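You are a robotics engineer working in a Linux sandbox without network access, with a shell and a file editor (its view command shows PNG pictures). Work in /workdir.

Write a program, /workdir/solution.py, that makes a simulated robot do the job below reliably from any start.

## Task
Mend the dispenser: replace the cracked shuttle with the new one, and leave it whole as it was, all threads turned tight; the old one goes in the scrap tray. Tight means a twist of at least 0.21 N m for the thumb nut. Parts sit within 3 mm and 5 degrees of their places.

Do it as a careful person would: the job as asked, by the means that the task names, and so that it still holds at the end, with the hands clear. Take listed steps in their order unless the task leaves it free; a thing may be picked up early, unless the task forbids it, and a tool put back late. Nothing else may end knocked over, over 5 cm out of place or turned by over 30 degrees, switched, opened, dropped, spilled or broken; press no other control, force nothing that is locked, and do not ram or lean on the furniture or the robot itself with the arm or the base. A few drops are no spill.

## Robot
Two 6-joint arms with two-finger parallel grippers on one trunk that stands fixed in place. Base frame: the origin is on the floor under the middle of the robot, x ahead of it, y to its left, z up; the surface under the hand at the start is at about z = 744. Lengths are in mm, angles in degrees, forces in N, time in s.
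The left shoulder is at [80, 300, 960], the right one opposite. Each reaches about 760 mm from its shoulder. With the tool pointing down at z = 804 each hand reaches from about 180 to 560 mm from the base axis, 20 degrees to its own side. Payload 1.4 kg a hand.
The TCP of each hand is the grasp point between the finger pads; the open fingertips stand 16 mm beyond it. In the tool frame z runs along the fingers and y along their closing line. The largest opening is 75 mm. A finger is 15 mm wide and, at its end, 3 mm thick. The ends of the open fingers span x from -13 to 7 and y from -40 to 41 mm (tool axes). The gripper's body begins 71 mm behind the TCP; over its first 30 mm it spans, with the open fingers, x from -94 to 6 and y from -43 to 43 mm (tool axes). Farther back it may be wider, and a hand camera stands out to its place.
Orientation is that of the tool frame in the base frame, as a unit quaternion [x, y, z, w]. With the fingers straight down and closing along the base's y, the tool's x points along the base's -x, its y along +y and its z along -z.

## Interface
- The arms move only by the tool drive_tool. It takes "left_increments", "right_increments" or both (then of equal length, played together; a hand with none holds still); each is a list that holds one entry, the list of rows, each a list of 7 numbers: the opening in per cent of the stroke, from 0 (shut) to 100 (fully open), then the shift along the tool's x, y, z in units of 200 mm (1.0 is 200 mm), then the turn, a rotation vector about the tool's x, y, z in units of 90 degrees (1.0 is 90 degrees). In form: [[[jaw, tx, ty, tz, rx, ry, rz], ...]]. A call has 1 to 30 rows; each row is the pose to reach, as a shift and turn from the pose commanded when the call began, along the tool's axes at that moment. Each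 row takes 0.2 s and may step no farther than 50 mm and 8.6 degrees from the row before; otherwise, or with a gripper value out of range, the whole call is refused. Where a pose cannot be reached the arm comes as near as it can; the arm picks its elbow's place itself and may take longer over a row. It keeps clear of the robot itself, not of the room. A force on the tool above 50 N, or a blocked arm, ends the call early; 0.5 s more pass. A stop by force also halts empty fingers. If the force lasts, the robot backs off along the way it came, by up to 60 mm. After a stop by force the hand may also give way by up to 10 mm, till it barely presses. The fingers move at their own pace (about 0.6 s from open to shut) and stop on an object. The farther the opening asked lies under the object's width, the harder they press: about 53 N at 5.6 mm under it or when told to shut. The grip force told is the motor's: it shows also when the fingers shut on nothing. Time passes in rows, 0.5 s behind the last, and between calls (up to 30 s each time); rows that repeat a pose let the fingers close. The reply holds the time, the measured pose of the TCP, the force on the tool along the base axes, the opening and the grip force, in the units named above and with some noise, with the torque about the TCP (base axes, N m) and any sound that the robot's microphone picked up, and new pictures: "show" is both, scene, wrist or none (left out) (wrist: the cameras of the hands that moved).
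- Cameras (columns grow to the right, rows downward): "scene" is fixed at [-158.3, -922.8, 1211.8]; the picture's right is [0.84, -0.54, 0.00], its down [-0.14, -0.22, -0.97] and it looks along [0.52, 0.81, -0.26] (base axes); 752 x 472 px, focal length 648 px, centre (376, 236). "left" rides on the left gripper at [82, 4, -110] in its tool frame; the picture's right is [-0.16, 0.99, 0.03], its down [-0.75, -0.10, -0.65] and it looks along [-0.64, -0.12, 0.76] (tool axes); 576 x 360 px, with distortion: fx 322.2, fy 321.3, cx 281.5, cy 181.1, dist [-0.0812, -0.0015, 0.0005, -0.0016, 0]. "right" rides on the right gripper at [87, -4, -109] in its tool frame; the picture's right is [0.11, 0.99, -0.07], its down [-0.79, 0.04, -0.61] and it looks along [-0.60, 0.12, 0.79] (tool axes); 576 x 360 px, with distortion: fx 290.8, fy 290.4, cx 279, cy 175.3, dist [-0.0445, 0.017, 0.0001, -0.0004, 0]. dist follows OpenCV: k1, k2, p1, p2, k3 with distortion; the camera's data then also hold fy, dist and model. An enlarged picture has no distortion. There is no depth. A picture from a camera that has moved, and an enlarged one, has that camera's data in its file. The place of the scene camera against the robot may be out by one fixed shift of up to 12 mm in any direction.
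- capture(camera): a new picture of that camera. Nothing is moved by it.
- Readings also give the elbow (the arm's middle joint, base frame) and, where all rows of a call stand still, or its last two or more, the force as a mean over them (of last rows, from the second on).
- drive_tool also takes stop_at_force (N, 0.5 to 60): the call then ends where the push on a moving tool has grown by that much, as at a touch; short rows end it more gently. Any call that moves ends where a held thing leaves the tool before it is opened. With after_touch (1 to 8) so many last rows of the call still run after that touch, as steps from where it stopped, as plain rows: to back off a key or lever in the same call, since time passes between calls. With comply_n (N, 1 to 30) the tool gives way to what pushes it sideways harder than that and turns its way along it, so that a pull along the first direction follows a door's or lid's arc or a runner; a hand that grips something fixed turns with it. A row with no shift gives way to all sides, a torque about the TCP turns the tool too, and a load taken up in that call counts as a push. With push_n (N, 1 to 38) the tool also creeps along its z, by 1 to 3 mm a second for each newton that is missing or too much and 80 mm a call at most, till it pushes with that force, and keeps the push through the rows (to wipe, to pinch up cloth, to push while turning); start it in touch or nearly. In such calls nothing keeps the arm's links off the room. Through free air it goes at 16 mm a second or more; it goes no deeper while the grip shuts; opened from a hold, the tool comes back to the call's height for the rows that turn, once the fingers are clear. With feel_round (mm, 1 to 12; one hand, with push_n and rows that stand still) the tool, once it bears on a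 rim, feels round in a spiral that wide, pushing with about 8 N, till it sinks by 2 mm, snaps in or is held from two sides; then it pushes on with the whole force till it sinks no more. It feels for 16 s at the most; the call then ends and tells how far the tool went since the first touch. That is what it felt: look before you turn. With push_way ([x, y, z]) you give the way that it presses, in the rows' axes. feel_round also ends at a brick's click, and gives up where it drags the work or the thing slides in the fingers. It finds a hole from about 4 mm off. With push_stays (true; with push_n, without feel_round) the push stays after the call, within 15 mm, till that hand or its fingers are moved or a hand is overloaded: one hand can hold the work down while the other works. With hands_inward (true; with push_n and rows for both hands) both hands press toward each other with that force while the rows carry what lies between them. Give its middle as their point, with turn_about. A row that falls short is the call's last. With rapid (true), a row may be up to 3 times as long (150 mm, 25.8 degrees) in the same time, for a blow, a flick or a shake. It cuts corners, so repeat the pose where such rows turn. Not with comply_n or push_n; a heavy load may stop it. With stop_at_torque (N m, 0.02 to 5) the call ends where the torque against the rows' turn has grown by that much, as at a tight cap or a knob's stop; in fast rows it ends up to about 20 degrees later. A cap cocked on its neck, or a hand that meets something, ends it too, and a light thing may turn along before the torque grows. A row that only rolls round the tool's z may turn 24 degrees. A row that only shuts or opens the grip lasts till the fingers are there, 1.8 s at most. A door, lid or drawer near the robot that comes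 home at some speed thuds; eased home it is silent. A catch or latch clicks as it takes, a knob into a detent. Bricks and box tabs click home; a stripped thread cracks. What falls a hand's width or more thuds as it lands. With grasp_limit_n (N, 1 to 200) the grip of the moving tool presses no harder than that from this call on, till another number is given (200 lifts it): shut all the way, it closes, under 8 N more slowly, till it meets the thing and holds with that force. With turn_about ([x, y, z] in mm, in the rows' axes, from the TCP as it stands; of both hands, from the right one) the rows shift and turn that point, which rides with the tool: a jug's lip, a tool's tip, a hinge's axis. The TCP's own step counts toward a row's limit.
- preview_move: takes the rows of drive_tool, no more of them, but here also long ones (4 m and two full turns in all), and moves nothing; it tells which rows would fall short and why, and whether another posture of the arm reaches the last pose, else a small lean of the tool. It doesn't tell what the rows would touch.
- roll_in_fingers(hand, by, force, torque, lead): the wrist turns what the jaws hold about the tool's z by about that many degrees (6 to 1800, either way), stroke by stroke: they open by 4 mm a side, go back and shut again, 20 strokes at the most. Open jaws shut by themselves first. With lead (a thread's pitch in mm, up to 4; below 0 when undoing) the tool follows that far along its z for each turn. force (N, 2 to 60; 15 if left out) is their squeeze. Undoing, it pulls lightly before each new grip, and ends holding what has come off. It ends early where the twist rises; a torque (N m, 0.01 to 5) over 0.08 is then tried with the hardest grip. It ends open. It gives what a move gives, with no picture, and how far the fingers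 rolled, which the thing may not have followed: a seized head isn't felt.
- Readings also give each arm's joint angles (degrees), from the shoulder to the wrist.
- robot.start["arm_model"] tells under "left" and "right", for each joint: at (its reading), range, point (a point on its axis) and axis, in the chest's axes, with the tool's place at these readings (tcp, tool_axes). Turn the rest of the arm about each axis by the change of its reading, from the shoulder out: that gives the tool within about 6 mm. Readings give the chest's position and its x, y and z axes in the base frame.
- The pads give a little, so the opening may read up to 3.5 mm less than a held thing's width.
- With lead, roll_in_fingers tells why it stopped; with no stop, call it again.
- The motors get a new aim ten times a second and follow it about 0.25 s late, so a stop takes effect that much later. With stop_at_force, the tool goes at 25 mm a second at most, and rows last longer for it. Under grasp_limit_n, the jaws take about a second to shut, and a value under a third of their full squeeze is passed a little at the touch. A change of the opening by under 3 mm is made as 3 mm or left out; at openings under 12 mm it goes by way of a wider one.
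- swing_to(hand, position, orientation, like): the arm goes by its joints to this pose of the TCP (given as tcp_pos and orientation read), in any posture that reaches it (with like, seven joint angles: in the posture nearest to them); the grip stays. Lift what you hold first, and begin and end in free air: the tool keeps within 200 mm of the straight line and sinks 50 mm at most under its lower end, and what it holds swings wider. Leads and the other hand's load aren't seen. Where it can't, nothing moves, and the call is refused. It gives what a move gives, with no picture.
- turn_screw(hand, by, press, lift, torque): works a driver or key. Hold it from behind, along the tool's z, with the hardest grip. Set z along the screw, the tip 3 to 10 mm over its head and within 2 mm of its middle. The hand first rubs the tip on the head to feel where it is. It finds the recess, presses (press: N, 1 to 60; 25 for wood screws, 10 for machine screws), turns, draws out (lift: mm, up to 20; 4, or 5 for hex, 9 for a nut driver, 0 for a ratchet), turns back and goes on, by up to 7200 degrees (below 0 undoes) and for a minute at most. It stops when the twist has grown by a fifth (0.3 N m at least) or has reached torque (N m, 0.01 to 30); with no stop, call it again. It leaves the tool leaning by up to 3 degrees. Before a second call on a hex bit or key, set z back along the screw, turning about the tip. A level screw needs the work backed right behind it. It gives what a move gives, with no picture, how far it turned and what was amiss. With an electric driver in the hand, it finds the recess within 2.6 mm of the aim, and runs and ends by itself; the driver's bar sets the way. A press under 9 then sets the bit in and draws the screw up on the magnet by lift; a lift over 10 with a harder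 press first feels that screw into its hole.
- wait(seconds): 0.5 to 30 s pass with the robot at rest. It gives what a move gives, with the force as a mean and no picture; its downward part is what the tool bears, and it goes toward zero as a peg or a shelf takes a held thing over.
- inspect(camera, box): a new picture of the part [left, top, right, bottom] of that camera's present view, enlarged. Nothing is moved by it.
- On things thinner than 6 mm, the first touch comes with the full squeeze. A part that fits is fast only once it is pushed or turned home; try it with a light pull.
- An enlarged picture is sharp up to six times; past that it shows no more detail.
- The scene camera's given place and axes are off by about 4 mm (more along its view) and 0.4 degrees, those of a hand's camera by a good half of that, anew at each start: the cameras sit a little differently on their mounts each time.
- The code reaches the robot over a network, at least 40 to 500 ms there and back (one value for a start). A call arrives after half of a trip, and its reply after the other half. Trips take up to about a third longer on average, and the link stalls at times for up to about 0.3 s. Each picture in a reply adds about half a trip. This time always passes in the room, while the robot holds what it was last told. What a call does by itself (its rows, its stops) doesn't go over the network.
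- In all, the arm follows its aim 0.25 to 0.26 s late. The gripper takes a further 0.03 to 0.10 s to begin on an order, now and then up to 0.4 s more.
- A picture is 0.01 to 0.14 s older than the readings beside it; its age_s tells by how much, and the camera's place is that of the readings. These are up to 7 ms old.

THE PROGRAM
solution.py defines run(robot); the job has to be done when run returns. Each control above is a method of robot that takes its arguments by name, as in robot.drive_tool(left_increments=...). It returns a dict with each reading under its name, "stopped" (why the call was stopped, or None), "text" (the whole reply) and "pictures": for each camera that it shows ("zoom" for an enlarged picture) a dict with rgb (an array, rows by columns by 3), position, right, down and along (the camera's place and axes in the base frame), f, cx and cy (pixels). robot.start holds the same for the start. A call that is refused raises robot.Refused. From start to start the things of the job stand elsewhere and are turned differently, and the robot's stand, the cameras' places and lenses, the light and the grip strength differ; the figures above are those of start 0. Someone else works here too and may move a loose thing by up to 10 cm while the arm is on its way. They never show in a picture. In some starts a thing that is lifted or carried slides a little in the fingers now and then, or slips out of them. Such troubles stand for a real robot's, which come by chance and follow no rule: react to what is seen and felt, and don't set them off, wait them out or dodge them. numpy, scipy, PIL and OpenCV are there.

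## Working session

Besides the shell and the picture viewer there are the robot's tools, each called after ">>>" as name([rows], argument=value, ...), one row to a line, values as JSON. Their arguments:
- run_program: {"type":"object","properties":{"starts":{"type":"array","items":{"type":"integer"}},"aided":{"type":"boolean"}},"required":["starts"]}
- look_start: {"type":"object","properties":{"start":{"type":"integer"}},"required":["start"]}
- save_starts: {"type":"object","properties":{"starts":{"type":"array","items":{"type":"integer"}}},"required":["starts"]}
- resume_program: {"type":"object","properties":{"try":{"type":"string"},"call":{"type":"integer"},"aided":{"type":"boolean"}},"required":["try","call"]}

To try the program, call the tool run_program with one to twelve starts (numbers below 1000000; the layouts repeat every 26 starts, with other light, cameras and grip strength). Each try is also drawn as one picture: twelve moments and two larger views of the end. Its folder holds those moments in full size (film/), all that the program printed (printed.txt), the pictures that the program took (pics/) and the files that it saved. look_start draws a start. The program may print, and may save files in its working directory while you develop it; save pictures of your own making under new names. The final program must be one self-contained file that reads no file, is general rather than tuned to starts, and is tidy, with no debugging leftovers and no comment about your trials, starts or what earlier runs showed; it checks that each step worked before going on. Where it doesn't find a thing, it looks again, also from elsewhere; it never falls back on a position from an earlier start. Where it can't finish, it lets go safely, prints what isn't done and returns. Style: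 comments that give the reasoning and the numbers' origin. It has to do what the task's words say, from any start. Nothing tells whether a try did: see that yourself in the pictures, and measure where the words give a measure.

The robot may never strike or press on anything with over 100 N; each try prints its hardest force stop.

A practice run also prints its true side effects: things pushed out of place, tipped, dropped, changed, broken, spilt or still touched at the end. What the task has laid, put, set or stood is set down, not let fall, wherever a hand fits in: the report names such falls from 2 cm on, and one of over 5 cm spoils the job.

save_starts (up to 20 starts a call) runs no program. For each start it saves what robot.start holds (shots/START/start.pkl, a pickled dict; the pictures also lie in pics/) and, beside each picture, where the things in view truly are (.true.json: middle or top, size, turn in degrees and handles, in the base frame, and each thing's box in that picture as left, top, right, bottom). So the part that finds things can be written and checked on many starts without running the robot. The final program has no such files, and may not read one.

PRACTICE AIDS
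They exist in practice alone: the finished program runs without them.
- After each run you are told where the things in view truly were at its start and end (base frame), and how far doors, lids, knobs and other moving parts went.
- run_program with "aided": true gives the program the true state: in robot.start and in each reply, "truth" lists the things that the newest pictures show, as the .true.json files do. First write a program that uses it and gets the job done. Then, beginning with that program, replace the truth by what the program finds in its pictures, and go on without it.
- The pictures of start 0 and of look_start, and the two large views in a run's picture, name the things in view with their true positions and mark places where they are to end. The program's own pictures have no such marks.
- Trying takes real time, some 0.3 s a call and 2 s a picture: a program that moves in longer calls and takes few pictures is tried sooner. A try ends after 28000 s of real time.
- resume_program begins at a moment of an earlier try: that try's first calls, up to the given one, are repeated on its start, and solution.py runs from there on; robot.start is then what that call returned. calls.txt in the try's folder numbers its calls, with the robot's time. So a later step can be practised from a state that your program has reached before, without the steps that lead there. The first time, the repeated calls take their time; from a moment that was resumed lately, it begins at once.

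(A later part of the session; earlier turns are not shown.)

```bash
cd /workdir && ls && ls lib src tools runs && wc -l lib/*.py src/*.py && cat lib/a_geometry.py lib/b_shapes.py
```

```text
lib
pics
runs
shots
solution.py
src
start0
summ.py
tools
lib:
a_geometry.py
b_shapes.py
c_vision.py
d_arm.py
debug.py

runs:
003_start1
003_start4
004_start12
004_start21
004_start8
005_start16
005_start23
006_start23
007_start23
009_start16

src:
e1.py
e2.py
e2lib.py
e3.py
e4.py
e4m.py
explib.py
kin.py
vis.py

tools:
a1.py
a2.py
a3.py
a4.py
ak.py
brief.py
build.py
build_exp.sh
geom.py
mont.py
truth.py
  151 lib/a_geometry.py
  119 lib/b_shapes.py
  162 lib/c_vision.py
  163 lib/d_arm.py
   34 lib/debug.py
   31 src/e1.py
   24 src/e2.py
   28 src/e2lib.py
   25 src/e3.py
   45 src/e4.py
   25 src/e4m.py
   35 src/explib.py
   56 src/kin.py
  113 src/vis.py
 1011 total
import itertools
import math

import cv2
import numpy as np
from scipy.optimize import least_squares
from scipy.spatial.transform import Rotation


class Trouble(Exception):
    """A step did not work; the text says what was seen or felt."""


# ---------------------------------------------------------------------------
# Poses (4 x 4 matrices, mm and degrees)
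# ---------------------------------------------------------------------------

def rot(vector):
    return Rotation.from_rotvec(np.radians(vector)).as_matrix()


def rotvec(R):
    return np.degrees(Rotation.from_matrix(R[:3, :3]).as_rotvec())


def about(axis, angle):
    """Rotation about x (0), y (1) or z (2)."""
    c, s = math.cos(math.radians(angle)), math.sin(math.radians(angle))
    i, j = (axis + 1) % 3, (axis + 2) % 3
    R = np.eye(3)
    R[i, i], R[i, j], R[j, i], R[j, j] = c, -s, s, c
    return R


def pose(R, p=(0, 0, 0)):
    T = np.eye(4)
    T[:3, :3], T[:3, 3] = R, p
    return T


def shift(x=0., y=0., z=0.):
    return pose(np.eye(3), (x, y, z))


def upright(p, yaw):
    return pose(about(2, yaw), p)


def inv(T):
    return pose(T[:3, :3].T, -T[:3, :3].T @ T[:3, 3])


def apply(T, points):
    return np.asarray(points, float) @ T[:3, :3].T + T[:3, 3]


def nudged(T, step, pivot=None):
    """T shifted by step[:3] and turned by step[3:] about a pivot (its own origin if none)."""
    pivot = T[:3, 3] if pivot is None else pivot
    R = rot(step[3:])
    return pose(R @ T[:3, :3], R @ (T[:3, 3] - pivot) + pivot + step[:3])


def offset(T, goal):
    """The step that nudged() needs to bring T to the goal."""
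    return np.r_[goal[:3, 3] - T[:3, 3], rotvec(goal[:3, :3] @ T[:3, :3].T)]


def norm(v):
    return float(np.linalg.norm(v))


def wrap(angle):
    return (angle + 180) % 360 - 180


def bearing(v):
    return math.degrees(math.atan2(v[1], v[0]))


def lean(T):
    """Angle of the z axis from upright."""
    return math.degrees(math.acos(np.clip(T[2, 2], -1, 1)))


def hand_axes(heading, tilt):
    """Tool axes with a level closing line, the fingers tilted from straight down toward the heading."""
    return about(2, heading) @ about(1, 180 - tilt)


# ---------------------------------------------------------------------------
# Kinematics
# ---------------------------------------------------------------------------

class Linkage:
    """Closed-form kinematics of an arm, with the lengths and ranges of robot.start["arm_model"].

    The six angles are: azimuth, three pitches (each 0 when straight on), wrist yaw, roll.
    """

    def __init__(self, start, side):
        model = start["arm_model"][side]
        point, axis = np.array(model["point"]), np.array(model["axis"])
        wrist = point[5] + axis[5] * ((point[6] - point[5]) @ axis[5])
        self.root = np.r_[point[0, :2], point[1, 2] + start["chest position"][2]]
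        self.crank = norm((point[1] - point[0])[:2])
        self.lengths = [norm(point[3] - point[1]), norm(point[4] - point[3]), norm(wrist - point[4])]
        self.hand = np.array(model["tool_axes"]) @ (model["tcp"] - wrist) * [1, 0, 1]
        # The forearm is cranked, so the elbow's and the wrist's readings differ from the plain bends.
        upper, fore = point[3] - point[1], point[4] - point[3]
        cranked = model["at"][3] - math.degrees(math.acos(upper @ fore / norm(upper) / norm(fore)))
        span = np.array(model["range"])
        turn = np.abs(span[0]).min()
        self.limits = np.array([[-turn, turn], span[1], [0, span[3, 1] - cranked],
                                span[4] + cranked, span[5] - 90, span[6]])

    def frames(self, q):
        """Poses of shoulder, elbow, wrist pitch joint, wrist point and tool."""
        R = about(2, q[0])
        p = self.root + self.crank * R[:, 0]
        chain = []
        for angle, length in zip(q[1:4], self.lengths):
            R = R @ about(1, angle)
            chain.append(pose(R, p))
            p = p + length * R[:, 2]
        chain.append(pose(R, p))
        R = R @ about(0, q[4]) @ about(2, q[5])
        return chain + [pose(R, p + R @ self.hand)]

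    def tool(self, q):
        return self.frames(q)[-1]

    def angles(self, T):
        """Joint angles for a tool pose. Beyond reach the elbow's comes out below zero."""
        upper, fore, link = self.lengths
        w = T[:3, 3] - T[:3, :3] @ self.hand - self.root
        azimuth = bearing(w)
        R = about(2, -azimuth) @ T[:3, :3]
        pitch = math.atan2(R[0, 2], R[2, 2]) % (2 * math.pi)
        out = math.hypot(w[0], w[1]) - self.crank - link * math.sin(pitch)
        up = w[2] - link * math.cos(pitch)
        c = (out ** 2 + up ** 2 - upper ** 2 - fore ** 2) / (2 * upper * fore)
        elbow = math.acos(max(c, -1)) if c < 1 else -math.sqrt(2 * (c - 1))
        shoulder = math.atan2(out, up) - math.atan2(fore * math.sin(elbow), upper + fore * math.cos(elbow))
        return np.r_[azimuth, np.degrees([shoulder, elbow, pitch - shoulder - elbow,
                                          math.asin(np.clip(-R[1, 2], -1, 1)), math.atan2(R[1, 0], R[1, 1])])]

    def slack(self, q):
        """Degrees left to the nearest end. A nearly straight elbow counts as near an end."""
        room = np.minimum(q - self.limits[:, 0], self.limits[:, 1] - q)
        return min(room.min(), (q[2] - 12) / 2)
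# ---------------------------------------------------------------------------
# Shapes
# ---------------------------------------------------------------------------

def disc(radius, x=0., y=0.):
    a = np.linspace(0, 2 * np.pi, 32, endpoint=False)
    return np.c_[x + radius * np.cos(a), y + radius * np.sin(a)]


def rect(x0, x1, y0, y1, corner=0.):
    middles = [(x1 - corner, y1 - corner), (x0 + corner, y1 - corner),
               (x0 + corner, y0 + corner), (x1 - corner, y0 + corner)]
    if not corner:
        return np.array(middles, float)
    arcs = [np.radians(90 * k + np.linspace(0, 90, 4)) for k in range(4)]
    return np.vstack([m + corner * np.c_[np.cos(a), np.sin(a)] for m, a in zip(middles, arcs)])


class Prism:
    """An upright convex prism. A hole shows only its mouth and hides nothing."""

    def __init__(self, outline, low, high, hole=False, seam=True):
        self.low, self.high, self.hole, self.seam = low, high, hole, seam
        ahead = np.roll(outline, -1, 0)
        side = ahead - outline
        self.normal = np.c_[side[:, 1], -side[:, 0]] / np.linalg.norm(side, axis=1)[:, None]
        self.reach = (self.normal * outline).sum(1)
        self.sharp = (self.normal * np.roll(self.normal, 1, 0)).sum(1) < 0.6
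        one = np.ones(len(outline))
        self.planes = np.vstack([np.c_[self.normal, 0 * one], [0, 0, -1], [0, 0, 1]])
        self.levels = np.r_[self.reach, -low, high]
        # Edges in the order: lower rim, upper rim, uprights.
        self.starts = np.vstack([np.c_[outline, low * one], np.c_[outline, high * one], np.c_[outline, low * one]])
        self.ends = np.vstack([np.c_[ahead, low * one], np.c_[ahead, high * one], np.c_[outline, high * one]])
        self.middle = self.starts[:2 * len(one)].mean(0)
        self.radius = np.linalg.norm(self.starts - self.middle, axis=1).max()

    def shown(self, eye):
        """Which edges are creases or outlines as seen from the eye."""
        front = (self.normal @ eye[:2] > self.reach) & (not self.hole)
        return np.r_[(front & self.seam) | (eye[2] < self.low), front | (eye[2] > self.high),
                     (front != np.roll(front, 1)) | (front & self.sharp)]

    def hides(self, eye, rays, grow):
        """Which of the lines from the eye to eye + ray pass through the prism."""
        to = self.middle - eye
        near = to @ to - (rays @ to) ** 2 / (rays * rays).sum(1) < (self.radius + 2 * abs(grow)) ** 2
        if near.any():
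            rate = rays[near] @ self.planes.T
            t = (self.levels + grow - self.planes @ eye) / np.where(rate == 0, 1e-9, rate)
            enter, leave = np.where(rate < 0, t, 0).max(1), np.where(rate >= 0, t, 1).min(1)
            near[near] = np.maximum(enter, 0) < np.minimum(leave, 1)
        return near


class Body:
    """A rigid thing made of prisms, at some multiple of their size."""

    def __init__(self, prisms, size=1.):
        self.prisms, self.size = prisms, size
        self.starts = np.vstack([p.starts for p in prisms]) * size
        self.spans = np.vstack([p.ends for p in prisms]) * size - self.starts

    def edges(self, eye, step):
        """Points and directions along the edges that face the eye, a visual angle `step` apart."""
        on = np.concatenate([p.shown(eye / self.size) for p in self.prisms])
        starts, spans = self.starts[on], self.spans[on]
        to = starts + spans / 2 - eye
        angle = np.linalg.norm(np.cross(spans, to), axis=1) / (to * to).sum(1)
        total = np.r_[0, np.cumsum(angle)]
        at = np.arange(step / 2, total[-1], step)
        i = np.searchsorted(total, at, "right") - 1
        return (starts[i] + ((at - total[i]) / angle[i])[:, None] * spans[i],
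                spans[i] / np.linalg.norm(spans[i], axis=1)[:, None])

    def hides(self, eye, points, grow):
        eye, hidden = eye / self.size, np.zeros(len(points), bool)
        rays = points / self.size - eye
        for prism in self.prisms:
            if not prism.hole:
                hidden |= prism.hides(eye, rays, grow)
        return hidden

    def blocks(self):
        return [p.starts[:2 * len(p.reach)] * self.size for p in self.prisms if not p.hole]


class Parts:
    """The dispenser's parts. The figures are the product's proportions, measured in enlarged pictures
    and stated for a plate length of 126 mm; `size` is this specimen's multiple of that.

    Dispenser frame: origin on the table under the hopper, x along the plates, y away from the bead cup.
    A nut's origin is the middle of its underside, a shuttle's the point of its underside that
    belongs under the hopper.
    """

    def __init__(self, size):
        self.size = size
        rods = [Prism(disc(3, x), 66.6, 163.4) for x in (-50, 50)]
        plate = rect(-63, 63, -26, 26, 5)
        self.rods = [Body([rod], size) for rod in rods]
        self.base = Body([Prism(rect(-67, 67, -87, 76), 2.5, 9.7),
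                          Prism(rect(-28, 28, -80, -32), 9.7, 24),
                          Prism(rect(-63, 63, -26, 71), 9.7, 50),
                          Prism(rect(-63, -17, -26, 71), 50, 66.6, seam=False),
                          Prism(rect(17, 63, -26, 71), 50, 66.6, seam=False)] + rods, size)
        self.guide = Body([Prism(plate, 66.6, 74.6)], size)
        self.tube = Body([Prism(disc(25), 74.6, 144.6)], size)
        self.top = Body([Prism(plate, 144.6, 152.6), Prism(disc(9), 152.6, 169.8)], size)
        self.nut = Body([Prism(disc(8), 0, 4), Prism(disc(12.5), 4, 15),
                         Prism(disc(3.6), 0, 15, hole=True)], size)
        self.shuttle = Body([Prism(rect(-16, 16, -46, 66), 0, 16),
                             Prism(rect(-15.8, 15.8, -59.7, -46.3), 0.3, 29.7),
                             Prism(rect(-16, 16, 58, 66), 16, 28),
                             Prism(disc(6), 0, 16, hole=True)], size)
        self.rod_x = [-50 * size, 50 * size]
        self.rod_top = 164 * size
        self.nut_seat = 152.6 * size
        self.channel_floor = 50 * size
```

```bash
cd /workdir && cat lib/c_vision.py lib/d_arm.py lib/debug.py
```

```text
# ---------------------------------------------------------------------------
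# Pictures, and fitting shapes to their edges
# ---------------------------------------------------------------------------

class View:
    """A picture with its lens. `camera` is its pose, `clear` marks the pixels that no hand covers."""

    def __init__(self, picture):
        self.rgb = np.asarray(picture["rgb"], np.uint8)
        u, _, vt = np.linalg.svd(np.array([picture["right"], picture["down"], picture["along"]], float).T)
        self.camera = pose(u @ vt, picture["position"])
        self.focal = np.array([picture["f"], picture.get("fy", picture["f"])], float)
        self.centre = np.array([picture["cx"], picture["cy"]], float) - 0.5  # to pixel indices
        self.lens = np.array(picture.get("dist", np.zeros(5)), float)
        self.height, self.width = self.rgb.shape[:2]
        self.clear = np.ones((self.height, self.width), np.uint8)
        # The square root lets edges in shadow count about as much as lit ones.
        self.tone = 16 * np.sqrt(cv2.GaussianBlur(self.rgb.astype(np.float32), (0, 0), 0.6) + 10)

    def project(self, points):
        p = apply(inv(self.camera), points)
        x, y = (p[..., k] / np.maximum(p[..., 2], 1.) for k in (0, 1))
        k1, k2, p1, p2, k3 = self.lens
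        r = np.minimum(x * x + y * y, 2.)  # the lens formula folds back outside the picture
        g = 1 + r * (k1 + r * (k2 + r * k3))
        xy = np.clip(x * y, -1, 1)
        return np.stack([x * g + 2 * p1 * xy + p2 * (r + 2 * np.minimum(x * x, 2)),
                         y * g + 2 * p2 * xy + p1 * (r + 2 * np.minimum(y * y, 2))], -1) * self.focal + self.centre

    def rays(self, pixels):
        K = np.array([[self.focal[0], 0, self.centre[0]], [0, self.focal[1], self.centre[1]], [0, 0, 1]])
        xy = cv2.undistortPoints(np.array(pixels, float).reshape(-1, 1, 2), K, self.lens).reshape(-1, 2)
        rays = np.c_[xy, np.ones(len(xy))] @ self.camera[:3, :3].T
        return rays / np.linalg.norm(rays, axis=1)[:, None]

    def on_level(self, pixels, z):
        """Where the pixels' rays meet a level plane (very far off if they don't)."""
        rays, eye = self.rays(pixels), self.camera[:3, 3]
        return eye + rays * ((z - eye[2]) / np.minimum(rays[:, 2], -1e-3))[:, None]

    def paint(self, mask, corners, value):
        """Fill the outline of a convex block into a mask."""
        corners = corners[apply(inv(self.camera), corners)[:, 2] > 5]
        if len(corners) > 2:
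            cv2.fillConvexPoly(mask, cv2.convexHull(np.round(self.project(corners)).astype(np.int32)), value)

    def sees(self, pixels):
        inside = (pixels > 3).all(-1) & (pixels < [self.width - 4, self.height - 4]).all(-1)
        at = np.round(pixels[inside]).astype(int)
        inside[inside] = self.clear[at[:, 1], at[:, 0]] > 0
        return inside

    def across(self, points, directions):
        """Pixels of edge points, and the unit normals of the edges there."""
        pixels = self.project(points)
        along = self.project(points + 0.2 * directions) - pixels
        along /= np.maximum(np.linalg.norm(along, axis=1), 1e-9)[:, None]
        return pixels, np.c_[-along[:, 1], along[:, 0]]

    def profiles(self, pixels, normals, reach):
        """The colours across edge points, every half pixel, averaged a little along the edges."""
        steps = np.arange(-reach - 1, reach + 1.01, 0.5)
        line = pixels[:, None] + steps[:, None] * normals[:, None]
        along = (normals[:, ::-1] * [1, -1])[:, None]
        return steps, sum(cv2.remap(self.tone, (line + a * along).astype(np.float32), None, cv2.INTER_CUBIC,
                                    borderMode=cv2.BORDER_REPLICATE) for a in (-1.5, 0, 1.5)) / 3

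    def edges_near(self, pixels, normals, reach):
        """Distance and strength of the four strongest edges within reach of each point."""
        steps, colours = self.profiles(pixels, normals, reach)
        change = colours[:, 2:] - colours[:, :-2]
        grey = change.mean(2, keepdims=True)
        return peaks(steps[1:-1], np.sqrt(grey[..., 0] ** 2 + 1.5 * ((change - grey) ** 2).sum(2)), 4)


def peaks(steps, strength, count):
    """The highest peaks in each row, placed between the samples by a parabola. Under 2 is grain."""
    a, b, c = strength[:, :-2], strength[:, 1:-1], strength[:, 2:]
    height = np.where((b > a) & (b >= c) & (b > 2), b, 0)
    place = steps[1:-1] + np.clip(0.25 * (a - c) / np.minimum(a - 2 * b + c, -1e-6), -0.5, 0.5)
    best = np.argsort(-height, 1)[:, :count]
    return np.take_along_axis(place, best, 1), np.take_along_axis(height, best, 1)


def edge_field(tone, blur):
    """For each pixel, (cos, sin) of twice the gradient's angle, fading to 0 where there is no edge."""
    smooth = cv2.GaussianBlur(tone, (0, 0), 1.)
    gx, gy = cv2.Sobel(smooth, -1, 1, 0) / 8, cv2.Sobel(smooth, -1, 0, 1) / 8
    xx, xy, yy = (gx * gx).sum(2), (gx * gy).sum(2), (gy * gy).sum(2)
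    # Dividing by the strongest gradient nearby keeps the ridges narrow.
    scale = cv2.dilate(xx + yy, np.ones((5, 5))) + 12
    return cv2.GaussianBlur(np.dstack([(xx - yy) / scale, 2 * xy / scale]), (0, 0), blur)


def doubled(normals):
    return np.c_[normals[:, 0] ** 2 - normals[:, 1] ** 2, 2 * normals[:, 0] * normals[:, 1]]


def outline(view, bodies, others=(), gap=3.):
    """Points, pixels and normals of the edges of placed bodies, [(body, pose)], that a view should show."""
    eye = view.camera[:3, 3]
    found = [(T, *body.edges(apply(inv(T), eye), gap / view.focal[0])) for body, T in bodies]
    points = np.vstack([apply(T, p) for T, p, _ in found])
    pixels, normals = view.across(points, np.vstack([d @ T[:3, :3].T for T, _, d in found]))
    keep = view.sees(pixels)
    # A body is shrunk a hair so as not to hide its own edges.
    for group, grow in ((bodies, -0.15), (others, -0.15)):
        for body, T in group:
            keep[keep] = ~body.hides(apply(inv(T), eye), apply(inv(T), points[keep]), grow)
    return points[keep], pixels[keep], normals[keep]


def slide(view, bodies, others, reach):
    """Slide an outline over the picture; returns the pixel where it was and where it matches best."""
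    _, pixels, normals = outline(view, bodies, others, 4.)
    if len(pixels) < 10:
        return view.centre, view.centre
    field = np.pad(edge_field(view.tone, 1.3) * view.clear[..., None], ((reach, reach), (reach, reach), (0, 0)))
    side = 2 * reach + 1
    match = sum(field[v:v + side, u:u + side] @ d
                for (u, v), d in zip(np.round(pixels).astype(int), doubled(normals).astype(np.float32)))
    row, column = np.unravel_index(match.argmax(), match.shape)
    return pixels.mean(0), pixels.mean(0) + [column - reach, row - reach]


def fit(views, bodies, T, doubt, others=(), pivot=None, reaches=(8, 5, 3, 2, 1.5)):
    """Move the frame T, which carries bodies [(body, pose in T)], until their edges lie on the pictures'.

    doubt: how far T may be off (three shifts, three turns about the pivot, base axes).
    Returns the new T and the share of edge points that found an edge within a pixel.
    """
    pivot = T[:3, 3] if pivot is None else pivot
    start, moved, share = T, np.zeros(6), 0.
    stiffness = np.diag(1 / np.square(np.array(doubt, float)))
    for reach in reaches:
        rates, places, heights = [], [], []
        for view in views:
            points, pixels, normals = outline(view, [(b, T @ P) for b, P in bodies], others)
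            if len(points):
                rate = np.stack([((view.project(points + 0.1 * e) - pixels) * normals).sum(1)
                                 for e in np.eye(3)], 1) * 10
                rates.append(np.c_[rate, np.radians(np.cross(points - pivot - moved[:3], rate))])
                place, height = view.edges_near(pixels, normals, reach)
                places.append(place)
                heights.append(np.minimum(height, 15))
        if sum(map(len, rates)) < 12:
            return T, 0.
        J, place, height = np.vstack(rates), np.vstack(places), np.vstack(heights)
        step = np.zeros(6)
        # Each point is drawn to all edges near it, less and less widely, so that stray edges lose their pull.
        for width in np.maximum(0.5 * reach * 0.85 ** np.arange(6), 0.5):
            miss = place - (J @ step)[:, None]
            pull = height * np.exp(-0.5 * (miss / width) ** 2)
            total = pull.sum(1) + 1e-9
            # Neighbouring points err alike, so about six of them count as one measurement.
            weight = total / (total + 3) / (6 * width ** 2)
            step += np.linalg.solve(J.T @ (J * weight[:, None]) + stiffness,
                                    J.T @ (weight * (pull * miss).sum(1) / total) - stiffness @ (moved + step))
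        moved += step
        T = nudged(start, moved, pivot)
        share = float(((np.abs(place - (J @ step)[:, None]) < 1) & (height > 3)).any(1).mean())
    return T, share
# ---------------------------------------------------------------------------
# An arm with its hand and camera
# ---------------------------------------------------------------------------

STROKE = 75.
# A finger's outline as its own camera sees it (tool axes, y counted from the pad): up the outer
# edge, over the tip and down the pad's far edge.
FINGER = np.array([[6, 19.85, -42], [5.95, 7.45, -12.4], [5.85, 2.6, 15], [5, 0.15, 15.15],
                   [-5, 0, 14.8], [-17.15, 0, 1.3], [-34.6, 1.2, -17.9], [-53, 2.2, -39.9]])
# The same finger as three convex blocks, each between two cross-sections (z, far x, thickness).
FINGER_SECTIONS = [(15.5, -5, 2.7), (-12.4, -30, 7.5), (-48, -60, 23), (-72, -92, 27)]
# The corner of the fingertip that is lowest when the hand is tilted.
TIP = np.array([6., 0., 15.5])


class Arm:
    """Moves a hand to true poses: the readings are corrected by joint offsets and by the last look."""

    def __init__(self, link, side):
        self.link, self.side = link, side
        self.linkage = Linkage(link.start, side)
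        self.offsets = np.zeros(6)    # true joint angles less read ones
        self.residue = np.zeros(6)    # what the last look showed beyond that
        self.commanded = self.reading()
        self.opening = STROKE
        self.given_mount = inv(self.reading()) @ View(link.start["pictures"][side]).camera
        self.mount = self.given_mount

    def reading(self):
        state = self.link.state
        return pose(Rotation.from_quat(state[self.side + "_orientation"]).as_matrix(), state[self.side + "_tcp_pos"])

    def width(self):
        return self.link.state[self.side + "_gripper_width"]

    def angles(self):
        return self.linkage.angles(self.reading())

    def pose_at(self, q):
        return nudged(self.linkage.tool(q + self.offsets), self.residue)

    def angles_for(self, T):
        return self.linkage.angles(nudged(T, -self.residue)) - self.offsets

    def tool(self):
        return self.pose_at(self.angles())

    def aim(self):
        """The true pose that the present command stands for."""
        return self.pose_at(self.linkage.angles(self.commanded))

    def slack(self, T):
        return self.linkage.slack(self.angles_for(T))

    def hand_blocks(self):
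        """Convex blocks, in tool axes, that cover the fingers and the gripper's body."""
        half = self.width() / 2
        blocks = [np.array([[x, side * (half + y), z] for z, far, thick in pair for x in (6, far) for y in (0, thick)])
                  for side in (-1, 1) for pair in zip(FINGER_SECTIONS, FINGER_SECTIONS[1:])]
        wide = max(half + 27, 45)
        return blocks + [np.array(list(itertools.product((8, -94), (-wide, wide), (-68, -100))))]

    def play(self, postures, openings=None, **options):
        """Run through postures, one a row. Returns why the robot stopped early, or None."""
        openings = [self.opening] * len(postures) if openings is None else openings
        for first in range(0, len(postures), 30):
            poses = [self.linkage.tool(q) for q in postures[first:first + 30]]
            steps = [inv(self.commanded) @ T for T in poses]
            rows = [np.r_[100 * opening / STROKE, step[:3, 3] / 200, rotvec(step) / 90].tolist()
                    for step, opening in zip(steps, openings[first:])]
            reply = self.link.call("drive_tool", **{self.side + "_increments": [rows]}, **options)
            self.commanded, self.opening = poses[-1], openings[first + len(rows) - 1]
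            if reply["stopped"]:
                self.commanded = self.reading()
                return reply["stopped"]
        return None

    def line(self, start, goal, step=25., turn=7.):
        """Postures along a straight line, one for each row."""
        way = offset(start, goal)
        count = max(1, math.ceil(max(norm(way[:3]) / step, norm(way[3:]) / turn)))
        return [self.angles_for(nudged(start, way * k / count)) for k in range(1, count + 1)]

    def move(self, goal, step=25., rest=0, **options):
        postures = self.line(self.aim(), goal, step)
        return self.play(postures + postures[-1:] * rest, **options)

    def grip(self, opening, **options):
        self.opening = opening
        self.play([self.linkage.angles(self.commanded)], **options)
        return self.width()

    def picture(self, around=None, span=None):
        """A picture of the hand's camera; enlarged to a height of `span` mm around a point if given."""
        camera = self.tool() @ self.mount
        if around is None:
            view = View(self.link.call("capture", camera=self.side)["pictures"][self.side])
        else:
            whole = View(self.link.start["pictures"][self.side])
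            whole.camera = camera
            size = np.array([whole.width, whole.height])
            part = np.clip(span * whole.focal[1] / norm(around - camera[:3, 3]) / whole.height, 1 / 6, 0.95)
            corner = np.clip(whole.project(around) - size * part / 2, 0, size * (1 - part))
            box = [int(v) for v in np.r_[corner, corner + size * part]]
            view = View(self.link.call("inspect", camera=self.side, box=box)["pictures"]["zoom"])
        view.camera = camera
        for block in self.hand_blocks():
            view.paint(view.clear, apply(self.tool(), block), 0)
        view.clear = cv2.erode(view.clear, np.ones((5, 5)))
        return view

    def learn_mount(self, shots):
        """Find where the camera truly sits on the hand, from the outline of the black fingers.

        shots: [(view, opening)]. The camera's given place is good to about 2 mm, its axes to 0.2 degrees.
        """
        counts = (18, 12, 3, 4, 8, 10, 10)
        edge = np.repeat(np.arange(7), counts)
        spans = np.diff(FINGER, axis=0)[edge]
        points = FINGER[edge] + np.concatenate([(np.arange(n) + 0.5) / n for n in counts])[:, None] * spans
        spans /= np.linalg.norm(spans, axis=1)[:, None]
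        mirror, error, share = np.array([1, -1, 1]), np.zeros(3), 0.
        for reach in (16, 12, 9, 6, 4, 3, 2, 2):
            rates, misses = [], []
            for view, opening in shots:
                placed, view.camera = view.camera, shift(*error) @ self.given_mount
                both = points + [0, opening / 2, 0]
                both = np.vstack([both, both * mirror])
                pixels, normals = view.across(both, np.vstack([spans, -spans * mirror]))
                steps, colours = view.profiles(pixels, normals, reach)
                grey = (colours.mean(2) / 16) ** 2
                # The finger's edge is the steepest rise out of the dark, going outward.
                rise = grey[:, 2:] - grey[:, :-2]
                place, height = peaks(steps[1:-1], rise * (cv2.erode(grey, np.ones((1, 9)))[:, 1:-1] < 85), 1)
                found = (height[:, 0] > 6) & (pixels > 3).all(1) & (pixels < [view.width - 4, view.height - 4]).all(1)
                rates.append(np.stack([((view.project(both - 0.1 * e) - pixels) * normals).sum(1)
                                       for e in np.eye(3)], 1)[found] * 10)
                misses.append(place[found, 0])
                view.camera = placed
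            J, miss = np.vstack(rates), np.concatenate(misses)
            weight = 3 / reach ** 2 / (1 + (miss / (0.3 * reach)) ** 2) ** 2
            error += np.linalg.solve(J.T @ (J * weight[:, None]) + np.eye(3) / 4, J.T @ (weight * miss) - error / 4)
            share = (np.abs(miss) < 0.7).sum() / (2 * len(points) * len(shots))
        log('mount', self.side, error, share)  #DBG
        self.mount = shift(*error) @ self.given_mount
        return share > 0.5


class Link:
    """The robot's controls, with the newest readings kept at hand."""

    def __init__(self, robot):
        self.robot, self.start, self.state = robot, robot.start, robot.start

    def call(self, control, **arguments):
        try:
            reply = getattr(self.robot, control)(**arguments)
        except self.robot.Refused as refusal:
            raise Trouble(f"{control} was refused: {refusal}") from refusal
        record(control, arguments, reply)  #DBG
        if "left_tcp_pos" in reply:
            self.state = reply
        return reply
import pickle, time, io, traceback
np.set_printoptions(precision=2, suppress=True, linewidth=220)
_F = [None]; _N = [0]; _T0 = time.time()
def log(*a):
    if _F[0] is None: _F[0] = open('log.txt', 'w')
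    print('   ', *[round(float(x), 2) if isinstance(x, (float, np.floating)) else x for x in a], file=_F[0]); _F[0].flush()
_REC = []
def record(control, arguments, reply):
    _N[0] += 1
    _REC.append((control, arguments, {k: v for k, v in reply.items() if k != 'pictures'}))
    if control in ('capture', 'inspect'):
        log(f"\b\b\b\b#{_N[0]} {control[:3]} {arguments['camera']}".replace('\b', '')); return
    side = 'right' if 'right_increments' in arguments or arguments.get('hand') == 'right' else 'left'
    a = ' '.join(f"{k}={v}" if 'incr' not in k else f"{len(v[0])}r" for k, v in arguments.items() if k not in ('position', 'orientation', 'hand'))
    extra = ' | '.join(l for l in reply['text'].split('\n') if not l.startswith(('left', 'right', 'chest', 'head', 'time')))
    g = lambda k: str(reply.get(side + '_' + k, '')).replace(' ', '')
    log(f"#{_N[0]} {control[:5]} {side[0].upper()} {a} t{reply['time_s']} p{g('tcp_pos')} F{g('mean force') or g('ft_force')} M{g('ft_torque')} w{g('gripper_width')} g{g('grip_force')} {extra}")
def dump():
    pickle.dump(_REC, open('rec.pkl', 'wb'))
def overlay(name, view, bodies, others=(), zoom=2):
    im = cv2.resize(view.rgb, None, fx=zoom, fy=zoom, interpolation=cv2.INTER_CUBIC)
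    if bodies:
        for u, v in outline(view, bodies, others, 2.)[1]:
            x, y = int((u + .5) * zoom), int((v + .5) * zoom); im[y, x - 1:x + 1] = (0, 255, 0)
    cv2.imwrite(f'o{_N[0]:04d}_{name}.jpg', im[::-1, ::-1, ::-1], [cv2.IMWRITE_JPEG_QUALITY, 88])
def truth_pose(th):
    d = {t['name']: t for t in th if 'centre' in t}; b = d['dispenser base']
    k = (sum(b['size']) + d['top plate']['size'][0]) / (134 + 163 + 164 + 126)
    c = d['top plate']['centre']
    return upright([c[0], c[1], b['foot_top_z'][0]], b['yaw']), k
def truly(link, *names):
    if 'truth' in link.start:
        r = link.call('capture', camera='scene')
        log('TRUTH', [(t['name'], t['centre'], t['yaw'], t['tilt']) for t in r['truth'] if t['name'] in names and 'centre' in t])
```

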